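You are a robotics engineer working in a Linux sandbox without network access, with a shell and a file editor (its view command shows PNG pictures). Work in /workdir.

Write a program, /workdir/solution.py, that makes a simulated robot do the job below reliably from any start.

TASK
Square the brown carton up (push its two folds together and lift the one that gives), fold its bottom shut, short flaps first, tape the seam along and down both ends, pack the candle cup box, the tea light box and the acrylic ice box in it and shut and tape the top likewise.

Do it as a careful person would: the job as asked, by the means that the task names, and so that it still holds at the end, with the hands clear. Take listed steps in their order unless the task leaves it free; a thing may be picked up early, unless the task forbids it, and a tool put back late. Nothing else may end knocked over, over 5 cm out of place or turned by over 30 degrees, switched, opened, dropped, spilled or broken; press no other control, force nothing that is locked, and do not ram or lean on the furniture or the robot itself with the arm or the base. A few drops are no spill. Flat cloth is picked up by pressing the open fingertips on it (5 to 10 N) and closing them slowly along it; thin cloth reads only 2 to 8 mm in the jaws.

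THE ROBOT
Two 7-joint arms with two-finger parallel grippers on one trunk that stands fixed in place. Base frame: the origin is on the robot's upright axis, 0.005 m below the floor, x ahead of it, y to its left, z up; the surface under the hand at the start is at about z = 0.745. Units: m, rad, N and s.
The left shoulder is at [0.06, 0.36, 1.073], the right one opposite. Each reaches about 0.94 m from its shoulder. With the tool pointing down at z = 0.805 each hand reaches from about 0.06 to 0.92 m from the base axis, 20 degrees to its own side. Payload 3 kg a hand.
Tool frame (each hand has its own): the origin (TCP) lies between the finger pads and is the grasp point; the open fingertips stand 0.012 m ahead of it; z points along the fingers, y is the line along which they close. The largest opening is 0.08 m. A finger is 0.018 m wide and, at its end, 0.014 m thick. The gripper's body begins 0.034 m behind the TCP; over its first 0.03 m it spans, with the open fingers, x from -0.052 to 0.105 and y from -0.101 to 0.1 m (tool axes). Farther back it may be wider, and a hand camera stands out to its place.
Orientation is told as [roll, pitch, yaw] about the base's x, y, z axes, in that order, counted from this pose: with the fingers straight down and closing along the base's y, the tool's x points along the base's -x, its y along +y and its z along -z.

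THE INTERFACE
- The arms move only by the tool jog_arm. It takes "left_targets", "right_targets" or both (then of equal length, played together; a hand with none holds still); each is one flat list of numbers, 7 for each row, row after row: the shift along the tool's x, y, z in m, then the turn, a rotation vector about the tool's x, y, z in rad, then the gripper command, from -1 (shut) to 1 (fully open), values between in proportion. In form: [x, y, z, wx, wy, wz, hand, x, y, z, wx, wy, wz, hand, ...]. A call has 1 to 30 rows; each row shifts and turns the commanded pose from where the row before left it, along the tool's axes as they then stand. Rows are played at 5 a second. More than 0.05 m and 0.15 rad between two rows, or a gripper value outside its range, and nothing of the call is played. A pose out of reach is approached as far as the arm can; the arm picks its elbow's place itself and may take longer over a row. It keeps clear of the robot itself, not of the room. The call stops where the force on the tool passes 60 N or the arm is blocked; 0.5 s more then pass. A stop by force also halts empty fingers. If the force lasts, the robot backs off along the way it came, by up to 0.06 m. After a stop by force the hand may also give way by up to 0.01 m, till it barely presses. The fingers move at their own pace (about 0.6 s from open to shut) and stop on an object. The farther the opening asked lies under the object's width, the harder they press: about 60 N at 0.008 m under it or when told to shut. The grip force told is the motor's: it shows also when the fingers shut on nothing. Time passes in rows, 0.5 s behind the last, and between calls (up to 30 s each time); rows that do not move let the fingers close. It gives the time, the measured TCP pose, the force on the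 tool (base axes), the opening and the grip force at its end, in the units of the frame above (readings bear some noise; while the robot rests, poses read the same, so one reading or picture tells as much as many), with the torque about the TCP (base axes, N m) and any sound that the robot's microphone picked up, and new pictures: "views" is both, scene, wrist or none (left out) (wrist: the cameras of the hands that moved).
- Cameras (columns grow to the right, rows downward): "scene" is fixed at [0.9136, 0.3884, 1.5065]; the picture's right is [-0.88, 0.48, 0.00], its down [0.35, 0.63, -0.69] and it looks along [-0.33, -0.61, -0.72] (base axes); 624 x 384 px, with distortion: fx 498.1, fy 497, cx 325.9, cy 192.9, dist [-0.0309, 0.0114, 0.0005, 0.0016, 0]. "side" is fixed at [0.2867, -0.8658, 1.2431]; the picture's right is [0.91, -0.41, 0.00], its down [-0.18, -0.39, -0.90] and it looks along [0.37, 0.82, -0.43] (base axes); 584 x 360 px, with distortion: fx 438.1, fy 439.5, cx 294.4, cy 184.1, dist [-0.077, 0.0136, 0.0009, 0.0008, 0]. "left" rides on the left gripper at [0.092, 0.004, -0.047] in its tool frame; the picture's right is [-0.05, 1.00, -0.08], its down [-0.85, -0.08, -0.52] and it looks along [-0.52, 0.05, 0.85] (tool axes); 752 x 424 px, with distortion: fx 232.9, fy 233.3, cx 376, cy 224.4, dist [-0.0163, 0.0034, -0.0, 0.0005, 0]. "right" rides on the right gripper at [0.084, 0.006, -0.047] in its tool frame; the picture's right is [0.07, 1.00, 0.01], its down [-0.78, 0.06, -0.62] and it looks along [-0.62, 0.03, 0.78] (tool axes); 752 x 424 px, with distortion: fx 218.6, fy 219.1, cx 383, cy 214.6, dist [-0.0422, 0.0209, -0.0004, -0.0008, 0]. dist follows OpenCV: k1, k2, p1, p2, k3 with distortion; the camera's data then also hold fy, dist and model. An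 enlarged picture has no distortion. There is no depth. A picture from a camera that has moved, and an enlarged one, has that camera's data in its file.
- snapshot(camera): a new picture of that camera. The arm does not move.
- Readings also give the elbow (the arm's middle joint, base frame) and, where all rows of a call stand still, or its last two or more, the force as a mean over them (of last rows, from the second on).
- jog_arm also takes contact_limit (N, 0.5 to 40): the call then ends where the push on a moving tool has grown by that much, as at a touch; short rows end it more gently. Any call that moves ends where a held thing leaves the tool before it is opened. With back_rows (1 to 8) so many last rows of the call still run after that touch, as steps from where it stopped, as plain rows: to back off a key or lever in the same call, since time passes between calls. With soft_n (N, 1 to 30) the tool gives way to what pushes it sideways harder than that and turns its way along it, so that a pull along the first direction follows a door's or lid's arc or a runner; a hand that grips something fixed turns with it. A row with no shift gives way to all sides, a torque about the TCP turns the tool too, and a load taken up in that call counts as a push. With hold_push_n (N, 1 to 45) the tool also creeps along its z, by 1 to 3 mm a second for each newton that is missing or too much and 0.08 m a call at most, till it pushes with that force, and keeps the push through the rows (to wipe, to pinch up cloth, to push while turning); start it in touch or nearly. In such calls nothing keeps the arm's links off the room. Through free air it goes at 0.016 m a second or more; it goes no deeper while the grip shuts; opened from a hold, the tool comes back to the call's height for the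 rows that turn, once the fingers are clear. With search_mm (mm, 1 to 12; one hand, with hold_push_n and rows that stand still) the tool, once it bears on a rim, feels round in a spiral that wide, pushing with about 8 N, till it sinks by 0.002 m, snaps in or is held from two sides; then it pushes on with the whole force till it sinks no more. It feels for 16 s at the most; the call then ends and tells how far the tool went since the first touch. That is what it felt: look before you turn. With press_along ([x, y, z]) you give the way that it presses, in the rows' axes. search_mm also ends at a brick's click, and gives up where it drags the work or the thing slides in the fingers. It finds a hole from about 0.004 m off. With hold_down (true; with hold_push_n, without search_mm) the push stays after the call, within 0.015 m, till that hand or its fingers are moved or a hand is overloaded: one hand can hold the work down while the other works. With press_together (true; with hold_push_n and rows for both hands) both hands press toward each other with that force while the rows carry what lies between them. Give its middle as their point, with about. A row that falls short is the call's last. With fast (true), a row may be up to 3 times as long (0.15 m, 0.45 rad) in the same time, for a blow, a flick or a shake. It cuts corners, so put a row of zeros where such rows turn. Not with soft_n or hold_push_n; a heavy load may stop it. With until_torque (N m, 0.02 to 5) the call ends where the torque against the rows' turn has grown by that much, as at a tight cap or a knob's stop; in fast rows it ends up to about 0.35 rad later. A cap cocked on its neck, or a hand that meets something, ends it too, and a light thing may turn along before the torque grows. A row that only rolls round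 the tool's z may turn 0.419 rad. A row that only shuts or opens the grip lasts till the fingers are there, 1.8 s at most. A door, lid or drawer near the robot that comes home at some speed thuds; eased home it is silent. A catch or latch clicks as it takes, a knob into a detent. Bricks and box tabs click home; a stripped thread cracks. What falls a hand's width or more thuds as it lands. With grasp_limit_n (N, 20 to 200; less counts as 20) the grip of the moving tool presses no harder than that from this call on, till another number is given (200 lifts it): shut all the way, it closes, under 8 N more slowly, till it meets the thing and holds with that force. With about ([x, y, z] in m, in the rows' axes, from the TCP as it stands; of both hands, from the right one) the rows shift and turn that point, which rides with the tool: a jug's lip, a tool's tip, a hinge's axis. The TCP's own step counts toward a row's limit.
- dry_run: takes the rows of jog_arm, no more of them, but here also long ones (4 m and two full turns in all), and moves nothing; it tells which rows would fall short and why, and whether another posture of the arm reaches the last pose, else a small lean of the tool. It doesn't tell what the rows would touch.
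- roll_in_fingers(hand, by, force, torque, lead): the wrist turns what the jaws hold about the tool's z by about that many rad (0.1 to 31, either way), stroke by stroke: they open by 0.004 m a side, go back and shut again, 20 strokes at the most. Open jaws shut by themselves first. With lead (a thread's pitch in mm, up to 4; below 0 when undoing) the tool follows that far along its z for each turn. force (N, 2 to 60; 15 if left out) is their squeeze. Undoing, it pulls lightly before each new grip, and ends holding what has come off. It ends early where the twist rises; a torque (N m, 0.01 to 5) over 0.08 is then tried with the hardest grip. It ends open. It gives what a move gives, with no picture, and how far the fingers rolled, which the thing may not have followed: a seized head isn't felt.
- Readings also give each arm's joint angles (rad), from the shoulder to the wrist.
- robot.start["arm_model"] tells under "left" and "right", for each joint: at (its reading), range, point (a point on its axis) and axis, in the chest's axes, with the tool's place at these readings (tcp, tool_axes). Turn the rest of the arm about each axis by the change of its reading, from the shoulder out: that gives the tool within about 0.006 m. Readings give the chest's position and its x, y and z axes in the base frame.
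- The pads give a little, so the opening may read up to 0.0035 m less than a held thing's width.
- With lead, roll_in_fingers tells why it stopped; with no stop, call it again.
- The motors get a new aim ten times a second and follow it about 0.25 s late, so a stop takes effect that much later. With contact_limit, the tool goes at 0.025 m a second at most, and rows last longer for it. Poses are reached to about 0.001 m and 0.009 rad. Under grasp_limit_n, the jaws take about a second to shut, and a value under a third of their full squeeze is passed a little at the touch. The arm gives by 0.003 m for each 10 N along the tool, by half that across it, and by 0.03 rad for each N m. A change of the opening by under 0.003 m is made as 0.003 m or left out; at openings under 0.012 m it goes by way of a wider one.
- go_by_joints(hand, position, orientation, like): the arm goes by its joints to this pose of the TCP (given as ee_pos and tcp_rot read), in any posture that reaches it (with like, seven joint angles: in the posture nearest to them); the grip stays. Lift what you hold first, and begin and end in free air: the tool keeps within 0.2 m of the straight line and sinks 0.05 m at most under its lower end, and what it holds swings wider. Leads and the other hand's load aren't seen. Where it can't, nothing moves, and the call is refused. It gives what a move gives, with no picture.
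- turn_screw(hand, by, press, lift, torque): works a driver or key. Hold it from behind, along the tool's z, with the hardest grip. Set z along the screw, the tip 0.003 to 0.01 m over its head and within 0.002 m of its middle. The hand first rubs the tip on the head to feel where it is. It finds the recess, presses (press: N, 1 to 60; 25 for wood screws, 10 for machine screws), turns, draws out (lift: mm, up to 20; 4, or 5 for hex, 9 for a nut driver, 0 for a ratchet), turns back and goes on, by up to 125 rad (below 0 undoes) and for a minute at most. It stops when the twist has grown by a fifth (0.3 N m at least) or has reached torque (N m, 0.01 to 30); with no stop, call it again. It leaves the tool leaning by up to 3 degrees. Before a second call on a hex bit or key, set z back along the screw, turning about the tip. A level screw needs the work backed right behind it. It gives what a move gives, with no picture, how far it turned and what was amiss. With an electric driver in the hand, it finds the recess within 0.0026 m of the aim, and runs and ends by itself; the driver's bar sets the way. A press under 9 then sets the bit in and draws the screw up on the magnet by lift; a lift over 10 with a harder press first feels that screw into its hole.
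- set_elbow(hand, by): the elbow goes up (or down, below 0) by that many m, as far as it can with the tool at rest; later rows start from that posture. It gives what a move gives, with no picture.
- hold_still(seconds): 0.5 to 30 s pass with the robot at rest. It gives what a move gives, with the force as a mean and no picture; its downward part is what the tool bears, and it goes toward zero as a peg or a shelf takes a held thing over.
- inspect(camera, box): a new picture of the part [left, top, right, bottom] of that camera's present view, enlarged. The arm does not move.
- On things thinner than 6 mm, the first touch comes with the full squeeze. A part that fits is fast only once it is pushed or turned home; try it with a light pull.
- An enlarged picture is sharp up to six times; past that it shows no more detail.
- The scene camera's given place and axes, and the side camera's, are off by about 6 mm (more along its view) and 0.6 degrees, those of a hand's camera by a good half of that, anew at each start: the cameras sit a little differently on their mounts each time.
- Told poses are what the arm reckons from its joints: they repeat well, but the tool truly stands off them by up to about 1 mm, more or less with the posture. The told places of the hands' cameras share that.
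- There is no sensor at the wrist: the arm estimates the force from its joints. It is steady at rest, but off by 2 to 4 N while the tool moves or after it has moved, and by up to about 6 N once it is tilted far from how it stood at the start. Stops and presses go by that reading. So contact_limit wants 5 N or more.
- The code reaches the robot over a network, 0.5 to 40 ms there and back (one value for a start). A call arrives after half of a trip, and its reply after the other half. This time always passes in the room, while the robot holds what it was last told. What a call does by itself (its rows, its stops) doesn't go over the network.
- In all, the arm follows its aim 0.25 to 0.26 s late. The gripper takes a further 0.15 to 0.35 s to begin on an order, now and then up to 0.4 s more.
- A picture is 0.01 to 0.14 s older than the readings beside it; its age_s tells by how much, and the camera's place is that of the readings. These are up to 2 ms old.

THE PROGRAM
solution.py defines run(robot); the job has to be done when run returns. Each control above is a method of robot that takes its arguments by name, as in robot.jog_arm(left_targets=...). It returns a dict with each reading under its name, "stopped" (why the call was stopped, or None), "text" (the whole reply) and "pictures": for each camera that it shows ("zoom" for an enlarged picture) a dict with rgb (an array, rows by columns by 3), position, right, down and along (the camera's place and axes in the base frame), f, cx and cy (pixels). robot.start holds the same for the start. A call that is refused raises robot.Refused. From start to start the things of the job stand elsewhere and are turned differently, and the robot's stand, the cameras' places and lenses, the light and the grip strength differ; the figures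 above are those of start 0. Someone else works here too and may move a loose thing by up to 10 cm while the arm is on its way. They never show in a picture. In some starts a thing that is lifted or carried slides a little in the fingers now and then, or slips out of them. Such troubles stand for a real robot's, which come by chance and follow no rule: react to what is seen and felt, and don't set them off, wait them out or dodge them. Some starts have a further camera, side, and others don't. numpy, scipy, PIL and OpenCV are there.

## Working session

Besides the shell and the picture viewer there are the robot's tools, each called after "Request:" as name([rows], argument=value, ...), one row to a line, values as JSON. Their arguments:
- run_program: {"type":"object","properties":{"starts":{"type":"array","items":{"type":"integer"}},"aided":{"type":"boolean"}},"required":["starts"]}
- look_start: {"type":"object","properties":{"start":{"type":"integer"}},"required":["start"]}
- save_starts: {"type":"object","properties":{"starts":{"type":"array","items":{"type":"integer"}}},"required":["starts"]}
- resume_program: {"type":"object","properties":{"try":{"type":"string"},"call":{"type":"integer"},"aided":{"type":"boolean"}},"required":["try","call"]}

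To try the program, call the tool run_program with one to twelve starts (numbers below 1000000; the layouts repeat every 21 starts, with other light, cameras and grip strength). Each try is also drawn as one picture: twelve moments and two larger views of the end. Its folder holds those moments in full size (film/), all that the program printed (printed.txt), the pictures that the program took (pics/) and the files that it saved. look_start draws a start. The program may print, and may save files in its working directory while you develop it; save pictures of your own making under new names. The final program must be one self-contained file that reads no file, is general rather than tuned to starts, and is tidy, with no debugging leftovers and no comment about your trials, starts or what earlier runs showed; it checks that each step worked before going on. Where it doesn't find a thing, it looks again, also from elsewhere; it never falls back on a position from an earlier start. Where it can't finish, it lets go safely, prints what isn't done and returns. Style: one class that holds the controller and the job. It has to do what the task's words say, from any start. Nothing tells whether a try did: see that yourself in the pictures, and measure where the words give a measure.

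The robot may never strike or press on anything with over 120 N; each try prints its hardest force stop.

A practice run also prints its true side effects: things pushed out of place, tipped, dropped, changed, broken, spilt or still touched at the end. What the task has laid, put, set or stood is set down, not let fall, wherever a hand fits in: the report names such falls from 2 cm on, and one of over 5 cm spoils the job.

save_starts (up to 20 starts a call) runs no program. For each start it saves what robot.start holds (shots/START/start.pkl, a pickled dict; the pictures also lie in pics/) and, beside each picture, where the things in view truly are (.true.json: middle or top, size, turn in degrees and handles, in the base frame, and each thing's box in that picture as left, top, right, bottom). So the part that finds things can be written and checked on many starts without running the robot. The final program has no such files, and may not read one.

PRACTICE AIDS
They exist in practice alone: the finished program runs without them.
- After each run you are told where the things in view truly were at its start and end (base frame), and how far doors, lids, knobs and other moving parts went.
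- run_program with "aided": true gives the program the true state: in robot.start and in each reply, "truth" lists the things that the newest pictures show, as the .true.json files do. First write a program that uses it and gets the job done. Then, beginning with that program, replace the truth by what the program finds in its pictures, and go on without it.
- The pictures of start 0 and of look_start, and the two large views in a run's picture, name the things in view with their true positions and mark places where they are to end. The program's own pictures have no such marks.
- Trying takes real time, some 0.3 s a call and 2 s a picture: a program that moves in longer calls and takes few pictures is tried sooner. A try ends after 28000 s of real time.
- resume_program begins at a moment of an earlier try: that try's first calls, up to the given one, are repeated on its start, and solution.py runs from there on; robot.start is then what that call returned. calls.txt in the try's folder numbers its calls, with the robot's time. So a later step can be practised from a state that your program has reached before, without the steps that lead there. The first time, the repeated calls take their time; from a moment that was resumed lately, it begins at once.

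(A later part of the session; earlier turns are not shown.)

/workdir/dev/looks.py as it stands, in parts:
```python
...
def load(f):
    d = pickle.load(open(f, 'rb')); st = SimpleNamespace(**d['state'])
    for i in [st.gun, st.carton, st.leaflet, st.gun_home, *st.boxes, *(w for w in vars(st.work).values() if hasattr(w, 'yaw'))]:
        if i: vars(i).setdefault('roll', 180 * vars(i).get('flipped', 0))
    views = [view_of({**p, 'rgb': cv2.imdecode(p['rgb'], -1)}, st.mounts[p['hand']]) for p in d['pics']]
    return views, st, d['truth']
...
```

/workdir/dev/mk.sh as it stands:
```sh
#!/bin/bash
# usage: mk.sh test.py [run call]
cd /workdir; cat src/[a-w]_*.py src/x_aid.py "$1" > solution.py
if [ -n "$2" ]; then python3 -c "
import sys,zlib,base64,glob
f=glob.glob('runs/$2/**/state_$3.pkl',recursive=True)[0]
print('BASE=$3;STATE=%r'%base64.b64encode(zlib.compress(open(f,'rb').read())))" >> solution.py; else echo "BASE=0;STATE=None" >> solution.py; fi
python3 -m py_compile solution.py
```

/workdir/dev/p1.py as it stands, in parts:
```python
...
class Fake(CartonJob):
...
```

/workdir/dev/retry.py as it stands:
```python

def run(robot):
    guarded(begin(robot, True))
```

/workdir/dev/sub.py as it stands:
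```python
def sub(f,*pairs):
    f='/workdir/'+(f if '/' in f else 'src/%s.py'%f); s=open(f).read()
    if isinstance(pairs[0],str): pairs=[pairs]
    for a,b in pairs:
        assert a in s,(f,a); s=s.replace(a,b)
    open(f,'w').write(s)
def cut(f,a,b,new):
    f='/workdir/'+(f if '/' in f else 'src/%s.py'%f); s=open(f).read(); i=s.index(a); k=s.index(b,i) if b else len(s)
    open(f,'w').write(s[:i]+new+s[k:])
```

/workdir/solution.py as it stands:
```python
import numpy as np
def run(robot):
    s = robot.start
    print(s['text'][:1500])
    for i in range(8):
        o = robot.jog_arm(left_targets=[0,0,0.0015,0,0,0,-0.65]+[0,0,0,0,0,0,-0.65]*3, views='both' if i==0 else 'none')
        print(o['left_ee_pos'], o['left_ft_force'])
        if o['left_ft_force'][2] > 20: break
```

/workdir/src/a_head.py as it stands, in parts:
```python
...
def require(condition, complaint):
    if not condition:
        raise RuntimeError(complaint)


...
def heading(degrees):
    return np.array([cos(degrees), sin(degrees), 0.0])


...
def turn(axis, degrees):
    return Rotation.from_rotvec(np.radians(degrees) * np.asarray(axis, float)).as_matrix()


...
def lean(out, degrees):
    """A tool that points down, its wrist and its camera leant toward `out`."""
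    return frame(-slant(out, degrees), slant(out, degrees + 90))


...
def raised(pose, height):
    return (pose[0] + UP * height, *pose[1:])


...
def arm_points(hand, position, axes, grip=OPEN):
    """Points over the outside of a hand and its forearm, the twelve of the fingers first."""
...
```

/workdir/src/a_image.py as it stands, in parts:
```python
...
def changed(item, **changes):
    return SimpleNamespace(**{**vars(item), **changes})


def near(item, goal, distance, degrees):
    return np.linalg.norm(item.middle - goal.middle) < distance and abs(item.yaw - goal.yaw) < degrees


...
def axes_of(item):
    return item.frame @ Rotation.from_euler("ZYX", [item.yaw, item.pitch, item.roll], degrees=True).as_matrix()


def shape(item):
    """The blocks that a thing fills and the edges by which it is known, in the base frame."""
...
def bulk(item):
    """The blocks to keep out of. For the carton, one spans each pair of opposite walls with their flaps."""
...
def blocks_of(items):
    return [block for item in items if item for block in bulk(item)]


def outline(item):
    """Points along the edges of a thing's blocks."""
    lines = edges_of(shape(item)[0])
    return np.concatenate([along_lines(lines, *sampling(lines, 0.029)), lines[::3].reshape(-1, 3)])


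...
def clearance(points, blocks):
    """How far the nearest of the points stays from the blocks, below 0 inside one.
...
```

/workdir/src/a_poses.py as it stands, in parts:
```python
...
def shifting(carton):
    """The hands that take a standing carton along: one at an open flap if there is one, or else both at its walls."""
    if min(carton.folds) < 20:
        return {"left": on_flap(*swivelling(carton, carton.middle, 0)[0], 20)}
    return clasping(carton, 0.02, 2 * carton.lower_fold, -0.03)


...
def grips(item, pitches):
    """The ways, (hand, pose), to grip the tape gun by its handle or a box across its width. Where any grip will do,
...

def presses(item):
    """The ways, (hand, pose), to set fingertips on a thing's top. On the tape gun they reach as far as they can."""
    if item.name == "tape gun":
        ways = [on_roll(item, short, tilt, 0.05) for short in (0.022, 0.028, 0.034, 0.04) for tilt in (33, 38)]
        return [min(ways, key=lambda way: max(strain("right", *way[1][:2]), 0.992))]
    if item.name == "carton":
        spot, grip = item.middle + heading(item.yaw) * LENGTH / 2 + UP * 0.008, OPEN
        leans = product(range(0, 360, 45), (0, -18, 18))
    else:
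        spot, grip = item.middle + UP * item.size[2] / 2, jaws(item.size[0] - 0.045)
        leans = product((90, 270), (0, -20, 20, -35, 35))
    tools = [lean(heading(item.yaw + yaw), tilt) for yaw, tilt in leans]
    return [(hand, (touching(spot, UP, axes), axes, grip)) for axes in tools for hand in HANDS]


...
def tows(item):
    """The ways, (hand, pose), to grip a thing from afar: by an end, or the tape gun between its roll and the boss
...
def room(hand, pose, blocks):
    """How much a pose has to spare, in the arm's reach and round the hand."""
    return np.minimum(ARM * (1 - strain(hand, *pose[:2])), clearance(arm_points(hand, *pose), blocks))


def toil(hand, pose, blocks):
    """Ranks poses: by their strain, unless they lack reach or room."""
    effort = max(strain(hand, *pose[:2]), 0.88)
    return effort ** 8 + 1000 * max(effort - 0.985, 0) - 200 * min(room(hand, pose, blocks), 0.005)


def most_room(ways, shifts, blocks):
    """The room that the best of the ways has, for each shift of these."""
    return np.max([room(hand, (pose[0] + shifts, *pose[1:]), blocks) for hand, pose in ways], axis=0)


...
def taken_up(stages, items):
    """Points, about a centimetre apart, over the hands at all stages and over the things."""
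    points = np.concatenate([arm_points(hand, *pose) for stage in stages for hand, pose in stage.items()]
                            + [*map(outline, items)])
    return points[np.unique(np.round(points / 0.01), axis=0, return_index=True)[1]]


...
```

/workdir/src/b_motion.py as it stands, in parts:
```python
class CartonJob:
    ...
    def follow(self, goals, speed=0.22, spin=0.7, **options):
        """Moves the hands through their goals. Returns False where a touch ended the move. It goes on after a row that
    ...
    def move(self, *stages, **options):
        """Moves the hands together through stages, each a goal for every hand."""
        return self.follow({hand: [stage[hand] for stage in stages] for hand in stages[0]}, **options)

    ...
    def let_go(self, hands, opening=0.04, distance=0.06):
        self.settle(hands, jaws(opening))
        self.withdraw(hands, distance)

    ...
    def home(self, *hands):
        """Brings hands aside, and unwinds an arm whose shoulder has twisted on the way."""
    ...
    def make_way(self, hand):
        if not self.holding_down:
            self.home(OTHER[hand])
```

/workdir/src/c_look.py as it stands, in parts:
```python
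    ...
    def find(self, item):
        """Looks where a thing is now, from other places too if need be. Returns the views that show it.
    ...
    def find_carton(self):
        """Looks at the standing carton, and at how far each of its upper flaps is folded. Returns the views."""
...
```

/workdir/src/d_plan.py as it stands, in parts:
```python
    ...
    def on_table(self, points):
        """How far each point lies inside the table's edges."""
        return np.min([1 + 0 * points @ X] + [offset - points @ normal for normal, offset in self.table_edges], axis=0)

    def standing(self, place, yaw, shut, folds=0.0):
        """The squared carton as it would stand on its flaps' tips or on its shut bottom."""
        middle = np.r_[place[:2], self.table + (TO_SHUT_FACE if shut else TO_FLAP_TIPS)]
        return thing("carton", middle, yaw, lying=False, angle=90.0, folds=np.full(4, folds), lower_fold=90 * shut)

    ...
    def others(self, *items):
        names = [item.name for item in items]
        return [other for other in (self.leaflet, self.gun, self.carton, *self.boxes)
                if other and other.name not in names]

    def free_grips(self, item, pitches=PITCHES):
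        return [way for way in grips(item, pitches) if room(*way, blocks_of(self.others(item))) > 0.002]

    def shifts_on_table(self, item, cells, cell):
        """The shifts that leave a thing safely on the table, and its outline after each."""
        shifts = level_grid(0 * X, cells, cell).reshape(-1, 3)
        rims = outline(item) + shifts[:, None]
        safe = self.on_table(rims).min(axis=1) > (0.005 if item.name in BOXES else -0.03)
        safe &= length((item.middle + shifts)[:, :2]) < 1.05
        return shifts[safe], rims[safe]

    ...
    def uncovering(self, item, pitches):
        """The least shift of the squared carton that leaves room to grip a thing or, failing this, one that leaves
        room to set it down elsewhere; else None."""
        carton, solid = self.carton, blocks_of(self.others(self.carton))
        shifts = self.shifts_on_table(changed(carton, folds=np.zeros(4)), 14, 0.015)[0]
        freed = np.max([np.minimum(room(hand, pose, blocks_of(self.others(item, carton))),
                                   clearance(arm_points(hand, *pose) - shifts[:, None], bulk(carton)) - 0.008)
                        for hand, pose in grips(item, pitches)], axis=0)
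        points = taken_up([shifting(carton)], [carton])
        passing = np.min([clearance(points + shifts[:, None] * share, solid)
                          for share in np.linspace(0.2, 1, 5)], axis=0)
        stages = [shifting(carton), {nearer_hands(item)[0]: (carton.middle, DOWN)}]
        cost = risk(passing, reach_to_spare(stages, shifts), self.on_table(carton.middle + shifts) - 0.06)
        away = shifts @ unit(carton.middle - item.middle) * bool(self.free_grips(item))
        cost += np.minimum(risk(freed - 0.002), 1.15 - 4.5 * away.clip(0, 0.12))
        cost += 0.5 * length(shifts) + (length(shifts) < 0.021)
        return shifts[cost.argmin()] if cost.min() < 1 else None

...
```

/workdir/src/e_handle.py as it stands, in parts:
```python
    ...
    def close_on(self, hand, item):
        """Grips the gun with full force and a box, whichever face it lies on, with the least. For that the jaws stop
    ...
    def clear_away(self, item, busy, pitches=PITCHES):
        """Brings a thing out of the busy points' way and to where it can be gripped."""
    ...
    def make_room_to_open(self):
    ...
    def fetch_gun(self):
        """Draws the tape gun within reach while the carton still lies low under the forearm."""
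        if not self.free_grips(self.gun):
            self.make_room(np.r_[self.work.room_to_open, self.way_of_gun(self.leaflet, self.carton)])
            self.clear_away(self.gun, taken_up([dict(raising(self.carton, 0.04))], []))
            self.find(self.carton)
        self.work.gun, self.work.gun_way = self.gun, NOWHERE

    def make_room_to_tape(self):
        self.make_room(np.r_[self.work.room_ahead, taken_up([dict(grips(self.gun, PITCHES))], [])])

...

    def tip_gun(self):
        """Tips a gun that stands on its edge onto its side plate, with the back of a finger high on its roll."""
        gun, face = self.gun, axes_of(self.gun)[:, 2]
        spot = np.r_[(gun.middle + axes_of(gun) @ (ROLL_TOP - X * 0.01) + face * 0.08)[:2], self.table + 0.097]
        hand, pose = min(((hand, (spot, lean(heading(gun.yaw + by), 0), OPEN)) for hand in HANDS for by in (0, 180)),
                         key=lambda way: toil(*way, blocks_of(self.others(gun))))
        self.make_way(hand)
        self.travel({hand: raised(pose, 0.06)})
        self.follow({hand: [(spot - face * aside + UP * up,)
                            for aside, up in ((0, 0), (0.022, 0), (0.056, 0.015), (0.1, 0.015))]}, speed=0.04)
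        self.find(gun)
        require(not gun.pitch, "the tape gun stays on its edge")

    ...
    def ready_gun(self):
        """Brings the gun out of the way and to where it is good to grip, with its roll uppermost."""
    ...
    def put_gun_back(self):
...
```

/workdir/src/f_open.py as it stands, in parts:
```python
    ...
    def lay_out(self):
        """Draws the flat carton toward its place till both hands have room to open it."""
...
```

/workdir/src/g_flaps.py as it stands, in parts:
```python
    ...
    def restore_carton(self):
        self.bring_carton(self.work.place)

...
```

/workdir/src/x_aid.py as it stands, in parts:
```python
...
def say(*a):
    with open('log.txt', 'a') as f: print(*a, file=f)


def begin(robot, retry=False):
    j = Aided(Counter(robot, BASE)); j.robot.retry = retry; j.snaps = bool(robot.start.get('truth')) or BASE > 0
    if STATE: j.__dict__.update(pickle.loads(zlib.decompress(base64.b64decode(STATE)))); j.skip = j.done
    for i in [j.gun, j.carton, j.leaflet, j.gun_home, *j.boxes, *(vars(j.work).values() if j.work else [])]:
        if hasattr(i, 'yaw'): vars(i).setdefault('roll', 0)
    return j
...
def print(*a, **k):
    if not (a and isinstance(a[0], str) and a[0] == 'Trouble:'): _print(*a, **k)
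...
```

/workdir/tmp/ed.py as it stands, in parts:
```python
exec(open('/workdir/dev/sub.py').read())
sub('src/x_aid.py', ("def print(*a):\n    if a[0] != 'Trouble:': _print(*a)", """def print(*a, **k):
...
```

```bash
cd /workdir && cat dev/p1.py; cat dev/p4.py; ls dev; sed -n 1,120p src/g_flaps.py
```

```text
import sys,pickle,time,glob
exec(''.join(open(f).read() for f in sorted(glob.glob('src/[a-w]_*.py'))))
np.set_printoptions(precision=2,suppress=True,linewidth=200)
S=pickle.load(open('data/scenes.pkl','rb'))
def table_frame(k):
    tb,I,E=S[k]; n=min(E,key=lambda e:e[0]@heading(I[5].yaw+90)); th=bearing(-n[0])-90; R=turn(UP,-th)
    return th,R,np.array([-[o for m,o in E if (R@m)[0]<-0.9][0],-n[1],0])
def far(I): return length((I[4].middle+axes_of(I[4])@ROLL_TOP-shoulder('right'))[:2])
def synth(k):
    rng=np.random.default_rng(k); most=max(far(s[1]) for s in S[:21]) if isinstance(S,list) else max(far(S[i][1]) for i in range(21))
    while True:
        r,a,g,l=rng.integers(0,21,4); tb,_,E=pickle.loads(pickle.dumps(S[r])); th,R,o=table_frame(r); I=[]
        for n,src in enumerate((a,a,a,a,g,l)):
            i=pickle.loads(pickle.dumps(S[src][1][n])); t2,R2,o2=table_frame(src)
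            i.middle=R.T@(R2@i.middle-o2+o)+UP*(tb-S[src][0]); i.yaw=wrap(i.yaw-t2+th); i.size=BOXES.get(i.name); I.append(i)
        if far(I)<=most and all(clearance(outline(I[n]),blocks_of(I[:n]))>0.012 and all(clearance(outline(x),blocks_of([I[n]]))>0.012 for x in I[:n]) for n in (4,5)): return tb,I,E
class Fake(CartonJob):
    def __init__(s,k):
        s.table,I,s.table_edges=synth(k) if k>=1000 else pickle.loads(pickle.dumps(S[k%21])); s.boxes=I[:3]; s.carton,s.gun,s.leaflet=I[3:]; s.txt=''; [setattr(b,'size',BOXES[b.name]) for b in s.boxes]; s.table_edges.append(short_of_wall(s.leaflet,s.table_edges)); s.moves=[]; s.gone=[]
        if 20<k<1000:
            rng=np.random.default_rng(k); P=np.array([b.middle for b in s.boxes])
            while True:
                for b,p in zip(s.boxes,rng.permutation(P)): b.middle=np.r_[p[:2]+rng.uniform(-0.05,0.05,2),s.table+b.size[2]/2]; b.yaw=rng.uniform(0,180)
                if all(clearance(outline(b),blocks_of(s.others(b)))>0.018 and s.on_table(outline(b)).min()>0.03 for b in s.boxes): break
    def find(s,i): pass
    make_way=approach=withdraw=lambda s,*a,**k: None
    def tow(s,h,p,i,st): s.how='%s%.0f'%('boss' if p[2]==1 else 'tow',np.degrees(np.arccos(-p[1][2,2])))
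    def drag(s,h,p,i,st): s.how='drag'+('%.0f'%(1000*length((p[0]+p[1]@[0,-0.025,0.012]-i.middle-axes_of(i)@ROLL_TOP))) if i.name=='tape gun' else '')
    def log(s,tag,*a):
        if tag=='slid' and a[0]<0: s.how+=' !%.0f'%(1000*a[0])
    def slide(s,i,g,t='(slide)'):
        if t: g0=g; g=changed(i); CartonJob.slide(s,g,g0); t='(%s %.0fcm)'%(s.how,100*length(g.middle-i.middle))
        s.txt+=' %s%s%s'%(i.name[:3],t,'(%.2f %.2f %.0f)'%(*g.middle[:2],g.yaw) if 1<len(sys.argv)<7 else ''); s.moves.append((changed(i),g)); i.middle,i.yaw=g.middle,g.yaw
    def take(s,i,gs,*a): s.slide(i,gs[0],'')
    squared=False
    def bring_carton(s,p):
        if length((p-s.carton.middle)[:2])>0.012: s.slide(s.carton,changed(s.carton,middle=np.r_[p[:2],s.carton.middle[2]]),'')
    def set_down(s,g): pass
    def make_room(s,b): s.__dict__.setdefault('busy',b); CartonJob.make_room(s,b)
def one(k):
    j=Fake(k); t=time.time(); flat0=changed(j.carton); j.gun_home=changed(j.gun)
    try:
        j.make_room_to_open(); j.lay_out(); j.txt+=' |'; j.carton=changed(j.work.flat,angle=35.); j.fetch_gun(); j.squared=True; j.carton=j.standing(j.work.place,j.work.yaws[True],False,50.); j.txt+=' |'; j.make_room_to_tape(); j.clear_away(j.gun,j.work.whole_room); j.restore_carton(); j.txt+='' if j.free_grips(j.gun) else ' NOGUN'; j.work.room_ahead=np.zeros((0,3)); j.carton=j.standing(j.work.place,j.work.yaws[False],True,-55.); j.txt+=' |'; [(j.clear_away(b,np.zeros((0,3)),[12*('ice' not in b.name)]),j.boxes.pop(0),j.gone.append(b)) for b in j.boxes[:]]; j.carton=j.standing(j.work.place,j.work.yaws[True],True,90.); j.txt+=' |'; j.put_gun_back()
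    except RuntimeError as e: j.txt+=' !!%s'%e
    print(k,j.work.place[:2],list(j.work.yaws.values()),j.txt,'%.0fs'%(time.time()-t),flush=True)
    im=np.full((300,370,3),255,np.uint8); px=lambda P:(int((0.7-P[1])/0.004),int((1.3-P[0])/0.004))
    for n,o in j.table_edges: cv2.line(im,px(n*o+np.cross(UP,n)*2),px(n*o-np.cross(UP,n)*2),(255,0,0))
    def dr(i,c):
        for a,b in edges_of(shape(i)[0]): cv2.line(im,px(a),px(b),c)
    dr(flat0,(210,210,210))
    for a,b in j.moves: dr(a,(210,210,210)); cv2.line(im,px(a.middle),px(b.middle),(0,0,255))
    if hasattr(j.work,'flat'): dr(j.work.flat,(0,160,255))
    for i in j.others(flat0)+j.gone+[j.carton]: dr(i,(0,100,0))
    for p in j.work.whole_room[j.work.whole_room[:,2]<j.table+0.07]: cv2.circle(im,px(p),0,(255,0,255))
    for p in getattr(j,"busy",np.zeros((0,3))):
        if p[2]<j.table+0.08: cv2.circle(im,px(p),0,(255,200,0))
    cv2.putText(im,str(k),(4,16),0,0.6,(0,0,255),2); return im
if __name__=='__main__':
    from multiprocessing import Pool
    ims=Pool(2).map(one,[int(a) for a in sys.argv[1:]] or range(21),1)
    while len(ims)%6 and len(ims)>6: ims.append(ims[0]*0)
    cv2.imwrite('tmp/a.png',np.vstack([np.hstack(ims[i:i+6]) for i in range(0,len(ims),6)]))
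"""Gun lands at random places and headings after the bottom is taped."""
src=open('dev/p1.py').read(); exec(src[:src.index('def one(k)')])
def flip(s):
    g=s.gun; g.middle=g.middle+heading(g.yaw-90)*0.034; g.roll=0; s.txt+=' FLIP'
Fake.turn_gun_over=flip
def one(n):
    rng=np.random.default_rng(n); j=Fake(n%21); j.gun_home=changed(j.gun); j.plan_work(); j.boxes=[]; j.squared=True
    j.carton=j.standing(j.work.place,j.work.yaws[True],True,90.); j.work.gun,j.work.gun_way=j.gun,NOWHERE; g=j.gun
    while True:
        c=[(0.45,-0.6),(0.6,-0.3),(0.6,-0.45),(0.72,0),(0.45,0)][rng.integers(5)]
        g.middle=np.r_[c+rng.normal(0,0.1,2),j.table+0.029]; g.yaw=rng.uniform(-180,180); g.roll=180*int(rng.integers(2))
        if clearance(outline(g),blocks_of(j.others(g)))>0.003 and j.on_table(g.middle+heading(g.yaw)*0.07)>0.02: break
    at='%s %.0f %s'%(g.middle[:2],g.yaw,'F'*bool(g.roll)); j.slipped=g
    try: j.ready_gun(); j.restore_carton(); j.txt+=' | %d'%len(j.free_grips(g,[0])); j.put_gun_back()
    except RuntimeError as e: j.txt+=' !!%s'%e
    return '%d %s %s'%(n,at,j.txt)
if __name__=='__main__':
    from multiprocessing import Pool
    print('\n'.join(Pool(2).map(one,[int(a) for a in sys.argv[1:]] or range(42),1)))
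audit.py
cover.py
e1.py
e10.py
e11.py
e12.py
e13.py
e14.py
e15.py
e16.py
e17.py
e18.py
e19.py
e2.py
e20.py
e3.py
e4.py
e5.py
e6.py
e7.py
e8.py
e9.py
ends.py
final.sh
full.py
g1.py
ikt.py
jumps.py
kin.py
lay.py
lg.sh
lib.py
looks.py
mk.sh
near.py
ov.py
p1.py
p2.py
p3.py
p4.py
raw.py
retry.py
s1.py
s2.py
same.py
scan.py
scan2.py
scan3.py
smoke.py
sub.py
sum.sh
sv.py
t.py
t1.py
t2.py
t3.py
t4.py
t5.py
t6.py
t7.py
t8.py
t_a.py
t_drag.py
t_drag2.py
t_far.py
t_flip.py
t_near.py
t_one.py
t_tape.py
v1.py
v2.py
v3.py
v4.py
v5.py
v6.py
vb.py
vf.py
vf2.py
vt.py
where.py
    # ------------------------------------------------------------------ flaps

    def shut_on_flaps(self, hands, lift=0.0):
        self.settle(hands, SHUT)
        self.shift(hands, UP * lift)
        require(all(0.0012 < self.gap(hand) < 0.006 for hand in hands), "a flap is not in the fingers")

    def pinch(self, flaps, splay, tilt):
        """Takes hold of flaps that are splayed so far, and brings them to the hands' tilt."""
        poses = {hand: (*on_flap(*flap, splay, tilt), jaws(0.026 + 0.001 * abs(tilt - splay)))
                 for hand, flap in flaps.items()}
        self.approach(self.carton, {hand: back_from(pose, 0.07) for hand, pose in poses.items()})
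        self.move(poses, speed=0.08)
        self.move({hand: (*on_flap(*flap, tilt), jaws(0.02)) for hand, flap in flaps.items()}, speed=0.05)
        self.shut_on_flaps(flaps)

    def splay(self, long):
        """Bends two opposite flaps outward till they stay there."""
        flaps, folds = held_flaps(self.carton, long), self.carton.folds[int(long)::2]
        if max(folds) < -25:
            return
        self.pinch(flaps, 0, 35 if long else 22)
        self.move(*(bending(flaps, *stage) for stage in SPLAYING), speed=0.1, spin=0.5)
        self.carton.folds[int(long)::2] = -52
        self.let_go(HANDS)
        self.find_carton()
        require(max(self.carton.folds[int(long)::2]) < -25, "the flaps do not stay out")

    def swivel(self, long):
        """Turns the carton till its long or its short walls face the hands."""
        by = wrap(self.work.yaws[long] - self.carton.yaw + 60, 180) - 60
        self.draw_by_flap(changed(self.carton, middle=self.work.place + UP * self.carton.middle[2],
                                  yaw=self.carton.yaw + by))

    def draw_by_flap(self, goal):
        """Slides and turns the carton to a goal by its near flap."""
        carton = self.carton
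        flaps = swivelling(carton, goal.middle, goal.yaw - carton.yaw)
        splay = -carton.folds[flap_index(carton, near_flap(carton))]
        tilt = np.clip(splay, 0, 20)
        self.make_way("left")
        self.pinch({"left": flaps[0]}, splay, tilt)
        self.move(*(bending({"left": flap}, tilt, 0.001) for flap in flaps), speed=0.08, spin=0.5)
        vars(carton).update(vars(goal))
        self.let_go(["left"])
        self.find_carton()
        require(near(carton, goal, 0.02, 6), "the carton does not follow")

    def push_in(self, outs, deepest):
        """Pushes flaps in, and holds them till their creases have set."""
        self.move(pushing(self.carton, outs, -62), speed=0.1)
        self.move(*(pushing(self.carton, outs, fold) for fold in np.linspace(-55, deepest, 20)), speed=0.045)
        self.log("pushed")
        self.wait(SETTING)
        self.move(*(pushing(self.carton, outs, fold) for fold in (90, 75, 60, 45)), speed=0.04)
        self.withdraw(outs, 0.06)

    def fold_short_flaps(self, deepest):
        """Folds both at once, so that each hand holds the carton against the other."""
        carton, outs = self.carton, sides(self.carton, False)
        self.approach(carton, pushing(carton, outs, -62, 0.05))
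        self.push_in(outs, deepest)
        carton.folds[::2] = deepest / 2
        self.find_carton()
        require(min(carton.folds[::2]) > 35, "a short flap stands up again")

    def fold_last_flap(self):
        """One hand braces the carton at its folded long flap while the other one pushes the second in."""
        carton, outs = self.carton, sides(self.carton, True)
        pusher, holder = sorted(HANDS, key=lambda hand: carton.folds[flap_index(carton, outs[hand])])
        down, flap = bracing(carton, holder), {pusher: outs[pusher]}
        self.approach(carton, {holder: raised(down[0], 0.03), **pushing(carton, flap, -62, 0.05)})
        self.follow({holder: down}, speed=0.05)
        self.log("braced")
        self.push_in(flap, 100)
        self.follow({holder: down[::-1]}, speed=0.04)
        carton.folds[1::2] = 50
        self.find_carton()
        require(min(carton.folds[1::2]) > 33, "a long flap stands up again")

    def trap_short_flaps(self):
        """The right hand holds the short flaps shut while the left one rolls the far long flap over them. Then the
        right one presses that flap home, so that it keeps them down."""
        carton, out = self.carton, far_side(self.carton)
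        index = flap_index(carton, out)
        rest = min(carton.folds[index], 45)
        before = trapping(carton, rest, 0.07, 0.04)
        self.approach(carton, {**before, "left": (*raised(before["left"], 0.05), jaws(0.036))})
        self.move(before, trapping(carton, rest, 0.07), speed=0.08)
        self.shut_on_flaps(["left"])
        self.move(*(trapping(carton, fold, -0.003) for fold in np.linspace(rest, 40, 10)), trapping(carton, 45, 0.02),
                  trapping(carton, 63, 0.06), speed=0.06, spin=0.5)
        down = pressing(carton, out)
        self.follow({"right": [raised(down[2], 0.025), down[2]]}, speed=0.06)
        self.let_go(["left"], 0.014)
        self.log("handed over")
        self.follow({"right": down[3:]}, speed=0.04)
        self.wait(SETTING)
        self.follow({"right": down[::-1]}, speed=0.04)
        carton.folds[::2], carton.folds[index] = 85, 50
        self.find_carton()
        require(carton.folds[index] > 36, "the long flap does not stay over the short ones")

    def clasp(self, turned, height, lift):
        """Takes the carton between the fingertips of both hands, and lifts it."""
        carton, outs = self.carton, sides(self.carton, True)
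        self.approach(carton, {hand: (carton.middle + slant(out, 35) * 0.22, lean(out, 25), OPEN)
                               for hand, out in outs.items()})
        self.move(*(clasping(carton, height + over, turned, -away)
                    for over, away in ((0.17, 0.06), (0.06, 0.04), (0, 0.03))))
        self.settle()
        self.aim = {hand: self.pose(hand) for hand in HANDS}
        free = self.force("left") - self.force("right")
        self.move(clasping(carton, height, turned, SQUEEZE), speed=0.04)
        self.move(clasping(carton, height + lift, turned, SQUEEZE), speed=0.07)
        self.log("clasped", (self.force("left") - self.force("right") - free) @ outs["left"])
        require((self.force("left") - self.force("right") - free) @ outs["left"] > 5, "the carton is not clasped")

    def bring_carton(self, place):
        """Brings the squared carton to a place, turned as the work wants it."""
```

```bash
cd /workdir && cat > tmp/e.py <<'E'
exec(open('dev/sub.py').read())
cut('d_plan', '''        """The least shift of the squared carton''', "        points = taken_up([shifting(carton)]", '''        """The least shift of the squared carton that leaves room to grip a thing, or to slide one that is beyond grip.
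        Failing this, one that leaves room to set it down elsewhere; else None."""
        carton, solid, rest = self.carton, blocks_of(self.others(self.carton)), blocks_of(self.others(item, self.carton))
        ways = grips(item, pitches) if most_room(grips(item, PITCHES), 0, rest) > 0.002 else tows(item) + presses(item)
        if most_room(ways, 0, rest + bulk(carton)) > 0.002 and not self.free_grips(item):
            return None
        shifts = self.shifts_on_table(changed(carton, folds=np.zeros(4)), 14, 0.015)[0]
        freed = np.max([np.minimum(clearance(arm_points(hand, *pose) - shifts[:, None], bulk(carton)) - 0.008,
                                   room(hand, pose, rest)) for hand, pose in ways], axis=0)
''')
E
python3 tmp/e.py
cat > dev/p5.py <<'E'
"""One box or the gun is moved, or slips, at a random moment."""
src=open('dev/p1.py').read(); exec(src[:src.index('def one(k)')])
import copy
class Shaky(Fake):
    fuse=-1; events=0
    def disturb(s,i,goal):
        if i.name=='carton': return
        s.events+=1; s.fuse-=1
        if s.fuse: return
        slip=goal is not None and s.rng.random()<0.4 and i.name in BOXES; was=changed(i)
        for _ in range(300):
            if slip: i.middle=np.r_[(was.middle+(goal.middle-was.middle)*s.rng.random()**2)[:2]+s.rng.normal(0,0.03,2),was.middle[2]]; i.yaw=was.yaw+s.rng.normal(0,30)
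            else: i.middle=was.middle+heading(s.rng.uniform(0,360))*s.rng.uniform(0.05,0.1)
            if clearance(outline(i),[b for o in s.others(i) for b in shape(o)[0]])>0.006 and not near(i,s.carton,0.1,999) and s.on_table(i.middle)>0.04:
                s.txt+=' <%s %s %s %.0f>'%('slip' if slip else 'moved',i.name[:3],i.middle[:2],i.yaw); raise RuntimeError('moved')
        vars(i).update(vars(was))
    def approach(s,i,g): pass
    def take(s,i,gs,*a): s.disturb(i,gs[0]); Fake.take(s,i,gs)
    def slide(s,i,g,t='(slide)'):
        if t: s.disturb(i,None)
        Fake.slide(s,i,g,t)
def a1(j): j.make_room_to_open(); j.lay_out()
def a2(j): j.carton=changed(j.work.flat,angle=35.); j.fetch_gun()
def a3(j): j.squared=True; j.carton=j.standing(j.work.place,j.work.yaws[True],False,50.)
def a4(j): j.restore_carton(); j.make_room_to_tape()
def a5(j): j.restore_carton(); j.ready_gun(); j.restore_carton(); j.txt+='' if j.free_grips(j.gun) else ' NOGUN'; j.disturb(j.gun,None)
def a6(j): j.work.room_ahead=NOWHERE; j.carton=j.standing(j.work.place,j.work.yaws[False],True,-50.)
def pk(j): b=j.boxes[0]; j.clear_away(b,NOWHERE,PACKING[b.name][3:]); j.disturb(b,j.carton); j.boxes.pop(0)
def a7(j): j.carton=j.standing(j.work.place,j.work.yaws[True],True,50.)
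def a8(j): j.put_gun_back()
STEPS=[a1,a2,a3,a4,a5,a6,pk,pk,pk,a7,a5,a8]
def go(j,n):
    for attempt in range(3):
        try: return STEPS[n](j)
        except RuntimeError as e:
            if str(e)!='moved': j.txt+=' !%s'%e
            if attempt==2: raise
def one(k):
    j=Shaky(k); j.gun_home=changed(j.gun); saved=[]; out=[]; t=time.time()
    try:
        for n in range(len(STEPS)):
            c=copy.deepcopy(j); j.events=0; go(j,n); saved+=[(n,c,e+1) for e in range(j.events)]
    except RuntimeError: return ['%d FAIL plain %s'%(k,j.txt)]
    rng=np.random.default_rng(k)
    for n,c,e in saved:
        for rep in range(2 if n>5 else int(rng.random()<0.35)):
            j=copy.deepcopy(c); j.txt=''; j.fuse=e; j.rng=np.random.default_rng([k,n,e,rep]); ok='ok'
            try:
                for m in range(n,9 if 5<n<9 else len(STEPS)): go(j,m)
            except RuntimeError: ok='FAIL'; pickle.dump((m,vars(j)),open('tmp/dead_%d_%d_%d_%d.pkl'%(k,n,e,rep),'wb'))
            out.append('%d %d %d %d %s %s'%(k,n,e,rep,ok,j.txt))
    return out
if __name__=='__main__':
    from multiprocessing import Pool
    for out in Pool(2).imap_unordered(one,range(int(sys.argv[1]),int(sys.argv[2]))): print('\n'.join(out),flush=True)
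E
time OMP_NUM_THREADS=1 timeout 560 python3 dev/p5.py 21 42 0 0 0 0 0 > tmp/p5.txt 2>&1; grep -c " ok " tmp/p5.txt; grep -v " ok " tmp/p5.txt | cut -c1-260; grep " ok .*!" tmp/p5.txt | cut -c1-200 | head
```

```text
0
multiprocessing.pool.RemoteTraceback: 
"""
Traceback (most recent call last):
  File "/workdir/dev/p5.py", line 39, in one
    j=Shaky(k); j.gun_home=changed(j.gun); saved=[]; out=[]; t=time.time()
  File "<string>", line 24, in __init__
  File "<string>", line 24, in <genexpr>
  File "<string>", line 326, in outline
  File "<string>", line 306, in shape
  File "<string>", line 283, in axes_of
AttributeError: 'types.SimpleNamespace' object has no attribute 'roll'
"""

The above exception was the direct cause of the following exception:

Traceback (most recent call last):
  File "/workdir/dev/p5.py", line 55, in <module>
    for out in Pool(2).imap_unordered(one,range(int(sys.argv[1]),int(sys.argv[2]))): print('\n'.join(out),flush=True)
               ~~~~~~~~~~~~~~~~~~~~~~^^^^^^^^^^^^^^^^^^^^^^^^^^^^^^^^^^^^^^^^^^^^^^
AttributeError: 'types.SimpleNamespace' object has no attribute 'roll'
real	0m0.442s
user	0m0.369s
sys	0m0.070s
```

```bash
cd /workdir && python3 - <<'E'
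import pickle
S=pickle.load(open('data/scenes.pkl','rb'))
for k in (S if isinstance(S,dict) else range(len(S))):
    for i in S[k][1]: i.roll=0
pickle.dump(S,open('data/scenes.pkl','wb'))
E
(OMP_NUM_THREADS=1 nohup python3 dev/p5.py 21 63 0 0 0 0 0 > tmp/p5.txt 2>&1 &) ; cat tmp/mkstate.py; python3 tmp/mkstate.py 131_start164 429 429; python3 - <<'E'
import pickle
f='/workdir/runs/131_start164/state_429.pkl'; s=pickle.load(open(f,'rb')); print(s['done'], s['slipped'] is s['gun']); s['done']-=3; pickle.dump(s,open(f,'wb'))
E
grep "==" runs/131_start164/log.txt | tail -2; dev/mk.sh dev/retry.py 131_start164 429; OMP_NUM_THREADS=1 python3 dev/smoke.py 2>&1 | tail -3
```

```text
import pickle,sys,numpy as np
run,look,call=sys.argv[1:4]
d=pickle.load(open('runs/%s/look_%s.pkl'%(run,look),'rb'))
pickle.dump(d['state'],open('runs/%s/state_%s.pkl'%(run,call),'wb'))
print(d['state'].keys())
dict_keys(['aim', 'grip', 'wound', 'mounts', 'table', 'table_edges', 'carton', 'gun', 'leaflet', 'boxes', 'work', 'gun_home', 'load', 'slipped', 'roller', 'holding_down', 'squared', 'strip_cut', 'snaps', 'done'])
28 True
== 403 step 27 swivel t=1124
== 414 step 28 fold_last_flap t=1159
The carton is packed, shut and taped.
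74 calls
```

```bash
cd /workdir; tail -c 300 solution.py | head -c 100; echo; grep -c "BASE=429" solution.py; pgrep -fa p5.py | head -3; wc -l tmp/p5.txt; ls runs | tail -2
```

```text
eGg/wW+TVwXeC6z3Wha2HXYv3MVvq5lljtN8ivQb98/Qoofym/tnvFwNCRjzq8TBENtxxdc6uIPq5w4JaO+WwzxS/lrstcW7m27V
1
43 tmp/p5.txt
131_start164
132_start156
```

Request:
resume_program(try="131_start164", call=429)

```text
start 164: the program ran to its end; ended at 1630 s after 139 calls; force stops 0; side effects: none; picture: runs/133_start164/film.png
truly, at the start (base frame, m): brown carton middle [0.54, -0.169, 0.732], turned -156.0 degrees; candle cup box middle [0.588, 0.131, 0.752], turned -18.0 degrees; brown carton inside top [0.522, -0.129, 0.802], turned -156.0 degrees; tea light box middle [0.403, 0.076, 0.75], turned 114.0 degrees; acrylic ice box middle [0.646, 0.025, 0.751], turned 23.0 degrees; red tape gun middle [0.491, -0.492, 0.76], turned 54.0 degrees; leaflet middle [0.832, -0.343, 0.863], turned -99.0 degrees; brown carton left top flap middle [0.598, -0.233, 0.739], turned to 0.0 degrees (shut 90.0, open 0.0); brown carton front top flap middle [0.574, -0.247, 0.732], turned to 0.0 degrees (shut 90.0, open 0.0); brown carton back top flap middle [0.451, -0.302, 0.741], turned to 0.0 degrees (shut 90.0, open 0.0); brown carton right top flap middle [0.424, -0.309, 0.735], turned to -0.0 degrees (shut 90.0, open 0.0); brown carton left wall middle [0.565, -0.158, 0.739], turned to 2.0 degrees (shut 90.0, open 0.0); brown carton back wall middle [0.416, -0.224, 0.741], turned to 178.0 degrees (shut 90.0, open 0.0); brown carton right wall middle [0.391, -0.235, 0.735], turned to 2.0 degrees (shut 90.0, open 0.0); brown carton left bottom flap middle [0.532, -0.084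, 0.739], turned to 0.0 degrees (shut 90.0, open 0.0); brown carton front bottom flap middle [0.506, -0.092, 0.732], turned to 0.0 degrees (shut 90.0, open 0.0)
truly, at the end (base frame, m): brown carton middle [0.56, 0.085, 0.783], turned 0.0 degrees; candle cup box middle [0.602, 0.013, 0.759], turned 90.0 degrees; brown carton inside top [0.56, 0.015, 0.738], turned 0.0 degrees; tea light box middle [0.52, 0.015, 0.757], turned 90.0 degrees; acrylic ice box middle [0.585, 0.014, 0.8], turned -90.0 degrees; red tape gun middle [0.495, -0.487, 0.76], turned 54.0 degrees
truly, parts that move: brown carton left top flap turns from 90 (shut) to 0 (open) degrees: 0 at the start, -56.1 to 95 on the way, 90 at the end; brown carton front top flap turns from 90 (shut) to 0 (open) degrees: 0 at the start, -55.1 to 90.4 on the way, 90.4 at the end; brown carton back top flap turns from 90 (shut) to 0 (open) degrees: 0 at the start, -54.4 to 90.3 on the way, 90.2 at the end; brown carton right top flap turns from 90 (shut) to 0 (open) degrees: -0 at the start, -54 to 94.6 on the way, 90 at the end; brown carton left wall turns from 90 (shut) to 0 (open) degrees: 2 at the start, 2 to 134.8 on the way, 89 at the end; brown carton back wall turns from 90 (shut) to 0 (open) degrees: 178 at the start, 45.2 to 178 on the way, 91 at the end; brown carton right wall turns from 90 (shut) to 0 (open) degrees: 2 at the start, 2 to 134.8 on the way, 89 at the end; brown carton left bottom flap turns from 90 (shut) to 0 (open) degrees: 0 at the start, -24.7 to 115.4 on the way, 89.7 at the end
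The carton is packed, shut and taped.
```

```bash
cd /workdir && grep -v "roll:\|heard: rip" runs/133_start164/log.txt | cut -c1-170 | head -50; grep -c " ok " tmp/p5.txt; grep -v " ok " tmp/p5.txt | cut -c1-230; echo; grep " ok .*!" tmp/p5.txt | cut -c1-160 | head -20; pgrep -fa p5.py | wc -l
```

```text
432 found: tape gun at [ 0.485 -0.582  0.754] 74.4 support 0.61
436 found: tape gun at [ 0.431 -0.572  0.754] 93.7 support 0.65
436 trouble:  L[-1.   0.9 -3. ] R[ 1.4  1.1 -1.6] | 
TROUBLE require:86 < tip_gun:1594 < clear_away:1523 < ready_gun:1623 < lay_strip:2008 < tape:2031 the tape gun stays on its edge
441 found: carton at [0.559 0.016 0.784] -539.5 ang 91.8 support 0.56 twist right 0.78
441 carton: at [0.559 0.016 0.784] -539.5 ang 91.9 folds [85. 47. 85. 40.] || 
444 found: tape gun at [ 0.431 -0.573  0.754] 93.8 support 0.65
448 found: tape gun at [ 0.374 -0.581  0.754] 112.9 support 0.69
448 trouble:  L[ 0.   1.2 -2. ] R[ 2.8  0.2 -1.9] | 
TROUBLE require:86 < tip_gun:1594 < clear_away:1523 < ready_gun:1623 < lay_strip:2008 < tape:2031 the tape gun stays on its edge
454 found: carton at [0.559 0.016 0.784] -539.6 ang 91.9 support 0.57
454 carton: at [0.559 0.016 0.784] -539.6 ang 91.9 folds [85. 47. 85. 40.] || 
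457 found: tape gun at [ 0.374 -0.58   0.754] 113.0 support 0.70
461 found: tape gun at [ 0.335 -0.6    0.754] 128.2 support 0.71
461 trouble:  L[-1.4  0.1 -2.2] R[ 2.6  0.6 -1.9] | 
TROUBLE require:86 < tip_gun:1594 < clear_away:1523 < ready_gun:1623 < lay_strip:2008 < tape:2031 the tape gun stays on its edge
466 found: carton at [0.559 0.016 0.784] -539.7 ang 90.9 support 0.55
466 carton: at [0.559 0.016 0.784] -539.7 ang 90.9 folds [85. 47. 85. 40.] || 
469 found: tape gun at [ 0.334 -0.6    0.754] 128.1 support 0.78
473 found: tape gun at [ 0.288 -0.635  0.759] 137.9 support 0.83
476 approach: tape gun at [ 0.288 -0.635  0.759] 137.9 | there at [ 0.286 -0.637  0.759] 138.0 | gain 0.00 support 0.58 twist right 2.14
483 load: tape gun at [0.765 0.014 1.07 ] 0.0 pitch -0.6 shift [-5.1 -0.  -0.4] support 0.73 gap 0.0218 50 N
485 approach: carton at [0.559 0.016 0.784] -539.7 ang 90.9 | there at [0.558 0.018 0.784] -539.8 ang 92.0 | gain 0.00 support 0.50 twist left 0.81
488 holding:  L[-1.8  2.5 13.8] R[ 2.9 -0.6 -1.3] | 
513 holding:  L[-7.1  4.7 14.8] R[ 3.9 -0.8  6.3] | 
  [525] ['heard: snap']
534 load: tape gun at [ 0.288 -0.633  0.821] 0.0 pitch -3.7 shift [ 0.  -0.  -0.4] support 0.16 gap 0.0218 50 N
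  [536] ['stopped in row 6 (right hand']
536 lowered: [0.0005 0.     0.0004] L[-1.6  1.2 -3. ] R[ 1.2  1.6 -6.1] | 
542 found: carton at [0.56  0.015 0.784] -539.1 ang 90.7 support 0.47
547 taped: [0.36 0.36 0.36 0.36 0.36 0.37 0.36 0.36 0.36 0.37 0.37 0.37 0.37 0.37 0.36 0.37 0.37 0.33 0.33 0.31 0.31 0.31 0.29]
== 547 step 26 tape t=1583
551 found: tape gun at [ 0.293 -0.637  0.759] 137.5 support 0.86
554 approach: tape gun at [ 0.293 -0.637  0.759] 137.5 | there at [ 0.295 -0.636  0.759] 137.5 | gain 0.01 support 0.68
559 load: tape gun at [ 0.481 -0.536  0.816] 0.0 pitch -0.8 shift [-4.9 -0.   2.1] support 0.39 gap 0.0218 50 N
561 lowered: [ 0.0001  0.0001 -0.0008] L[-1.1  1.7 -3.2] R[ 2.1  1.5 -5.4] | 
566 found: tape gun at [ 0.487 -0.528  0.759] 53.6 support 0.80
== 566 step 27 put_gun_back t=1626
== 568 step 28 home t=1630
483
28 7 1 0 FAIL  <slip tea [ 0.7  -0.03] 158> !the tea light box cannot be got at !the tea light box cannot be got at
29 7 1 0 FAIL  <slip tea [0.73 0.25] 70> !the tea light box cannot be got at !the tea light box cannot be got at
29 8 2 0 FAIL  car acr <moved acr [ 0.85 -0.08] 78> !the acrylic ice box cannot be got at !the acrylic ice box cannot be got at
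42 FAIL plain  can car(drag 4cm) !the tea light box cannot be got at !the tea light box cannot be got at !the tea light box cannot be got at
46 6 1 0 FAIL  <moved can [0.81 0.24] 141> !the candle cup box cannot be got at !the candle cup box cannot be got at
46 8 1 1 FAIL  <slip acr [ 0.67 -0.06] 88> !the acrylic ice box cannot be got at !the acrylic ice box cannot be got at
51 7 1 0 FAIL  <slip tea [0.71 0.13] 56> !the tea light box cannot be got at !the tea light box cannot be got at
51 7 1 1 FAIL  <slip tea [0.71 0.16] 45> !the tea light box cannot be got at !the tea light box cannot be got at
56 6 1 1 FAIL  <slip can [0.78 0.04] 51> car !the candle cup box cannot be got at !the candle cup box cannot be got at
57 8 1 1 FAIL  <moved acr [ 0.9  -0.15] 61> car !the acrylic ice box cannot be got at !the acrylic ice box cannot be got at
61 7 1 1 FAIL  <moved tea [0.75 0.06] 1> !the tea light box cannot be got at !the tea light box cannot be got at

23 8 1 1 ok  <moved acr [0.93 0.27] 36> acr(tow35 !-5 9cm)
26 1 1 0 ok  <moved acr [0.52 0.16] 12> acr(tow22 !-9 12cm) acr tap(boss14 13cm) car tap(boss14 13cm)
28 1 2 0 ok  acr <moved tap [ 1.01 -0.67] 62> tap(drag40 !-31 3cm) tap(drag40 !-3 3cm) tap(drag22 20cm) car acr tap(boss14 12cm) tap(boss23 3cm)
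28 8 1 1 ok  <moved acr [ 0.97 -0.29] 190> acr(tow35 !-0 3cm) acr(tow35 7cm) acr
30 7 1 0 ok  <moved tea [0.74 0.19] 29> tea(tow22 !-6 11cm) car
29 8 1 0 ok  car <moved acr [ 0.91 -0.08] 48> acr(tow35 !-2 2cm) acr(tow35 !-1 3cm) acr
44 0 1 0 ok  <moved can [0.55 0.04] 4> can acr tea(tow22 !-3 9cm) tea car(drag 11cm) tap(tow12 11cm) can can acr tap(tow12 11cm)
44 0 2 0 ok  can <slip acr [0.71 0.15] 154> acr tea(tow22 !-1 8cm) tea car(drag 11cm) tap(tow12 11cm) acr car acr tap(tow12 11cm)
52 6 1 1 ok  <moved can [0.65 0.54] -22> can(tow22 !-3 6cm)
53 7 1 1 ok  <moved tea [ 0.82 -0.47] -5> tea(tow22 !-9 10cm)
57 1 2 0 ok  tea(tow22 !-39 11cm) <moved tap [ 0.85 -0.55] 6> tap(tow0 8cm) can car acr tap(tow12 17cm)
0
```

```bash
cd /workdir && cat > tmp/e.py <<'E'
exec(open('dev/sub.py').read())
cut('e_handle', "    def tip_gun(self):", "        self.find(gun)\n        require(not gun.pitch", '''    def tip_gun(self):
        """Tips a gun that stands on its edge onto its side plate."""
        gun, blocks = self.gun, blocks_of(self.others(self.gun))
        hand, poses = min(tipping(gun, self.table), key=lambda way: max(toil(way[0], pose, blocks) for pose in way[1]))
        self.make_way(hand)
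        self.approach(gun, {hand: (*raised(poses[0], 0.05), OPEN)})
        require(self.move({hand: poses[0]}, speed=0.05, contact_limit=8), "the fingers do not get round the roll")
        self.close_on(hand, gun)
        self.follow({hand: [raised(pose, 0.005) for pose in poses]}, speed=0.07, spin=0.4)
        self.let_go([hand], 0.08)
''')
sub('a_poses', "def presses(item):", '''def tipping(gun, table):
    """The ways, (hand, poses), to take an upright gun by the top of its roll and lean it toward its side plate."""
    along, axes = heading(gun.yaw), axes_of(gun)
    foot = np.r_[(gun.middle + axes @ (ROLL_TOP * [1, 1, -1]))[:2], table]
    spins = [turn(along, -gun.roll * share) for share in np.linspace(0, 0.55, 6)]
    return [(hand, [(foot + spin @ (UP * 0.1 + axes[:, 2] * ROLL_TOP[2]), spin @ lean(out, 0)) for spin in spins])
            for hand in HANDS for out in (-along, along)]


def presses(item):''')
E
python3 tmp/e.py; cat > dev/t_tip.py <<'E'

def run(robot):
    s = begin(robot)
    try: s.find_carton(); s.ready_gun(); s.home(*HANDS)
    except Exception: say(traceback.format_exc())
E
dev/mk.sh dev/t_tip.py 131_start164 429
```

```text
(no output)
```

Request:
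resume_program(try="131_start164", call=429)

```text
start 164: the program ran to its end; ended at 1257 s after 41 calls; force stops 0; side effects: none; picture: runs/134_start164/film.png
truly, at the start (base frame, m): brown carton middle [0.54, -0.169, 0.732], turned -156.0 degrees; candle cup box middle [0.588, 0.131, 0.752], turned -18.0 degrees; brown carton inside top [0.522, -0.129, 0.802], turned -156.0 degrees; tea light box middle [0.403, 0.076, 0.75], turned 114.0 degrees; acrylic ice box middle [0.646, 0.025, 0.751], turned 23.0 degrees; red tape gun middle [0.491, -0.492, 0.76], turned 54.0 degrees; leaflet middle [0.832, -0.343, 0.863], turned -99.0 degrees; brown carton left top flap middle [0.598, -0.233, 0.739], turned to 0.0 degrees (shut 90.0, open 0.0); brown carton front top flap middle [0.574, -0.247, 0.732], turned to 0.0 degrees (shut 90.0, open 0.0); brown carton back top flap middle [0.451, -0.302, 0.741], turned to 0.0 degrees (shut 90.0, open 0.0); brown carton right top flap middle [0.424, -0.309, 0.735], turned to -0.0 degrees (shut 90.0, open 0.0); brown carton left wall middle [0.565, -0.158, 0.739], turned to 2.0 degrees (shut 90.0, open 0.0); brown carton back wall middle [0.416, -0.224, 0.741], turned to 178.0 degrees (shut 90.0, open 0.0); brown carton right wall middle [0.391, -0.235, 0.735], turned to 2.0 degrees (shut 90.0, open 0.0); brown carton left bottom flap middle [0.532, -0.084, 0.739], turned to 0.0 degrees (shut 90.0, open 0.0); brown carton front bottom flap middle [0.506, -0.092, 0.732], turned to 0.0 degrees (shut 90.0, open 0.0)
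truly, at the end (base frame, m): brown carton middle [0.56, 0.085, 0.783], turned 0.0 degrees; red tape gun middle [0.45, -0.535, 0.76], turned 80.0 degrees; leaflet middle [0.832, -0.343, 0.863], turned -99.0 degrees
truly, parts that move: brown carton left top flap turns from 90 (shut) to 0 (open) degrees: 0 at the start, 0 to 86.5 on the way, 86.5 at the end; brown carton front top flap turns from 90 (shut) to 0 (open) degrees: 0 at the start, 0 to 38.9 on the way, 38.9 at the end; brown carton back top flap turns from 90 (shut) to 0 (open) degrees: 0 at the start, 0 to 45.6 on the way, 45.6 at the end; brown carton right top flap turns from 90 (shut) to 0 (open) degrees: -0 at the start, -0 to 87 on the way, 87 at the end; brown carton left wall turns from 90 (shut) to 0 (open) degrees: 2 at the start, 2 to 89 on the way, 89 at the end; brown carton back wall turns from 90 (shut) to 0 (open) degrees: 178 at the start, 91 to 178 on the way, 91 at the end; brown carton right wall turns from 90 (shut) to 0 (open) degrees: 2 at the start, 2 to 2 on the way, 2 at the end; brown carton left bottom flap turns from 90 (shut) to 0 (open) degrees: 0 at the start, 0 to 0 on the way, 0 at the end
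```

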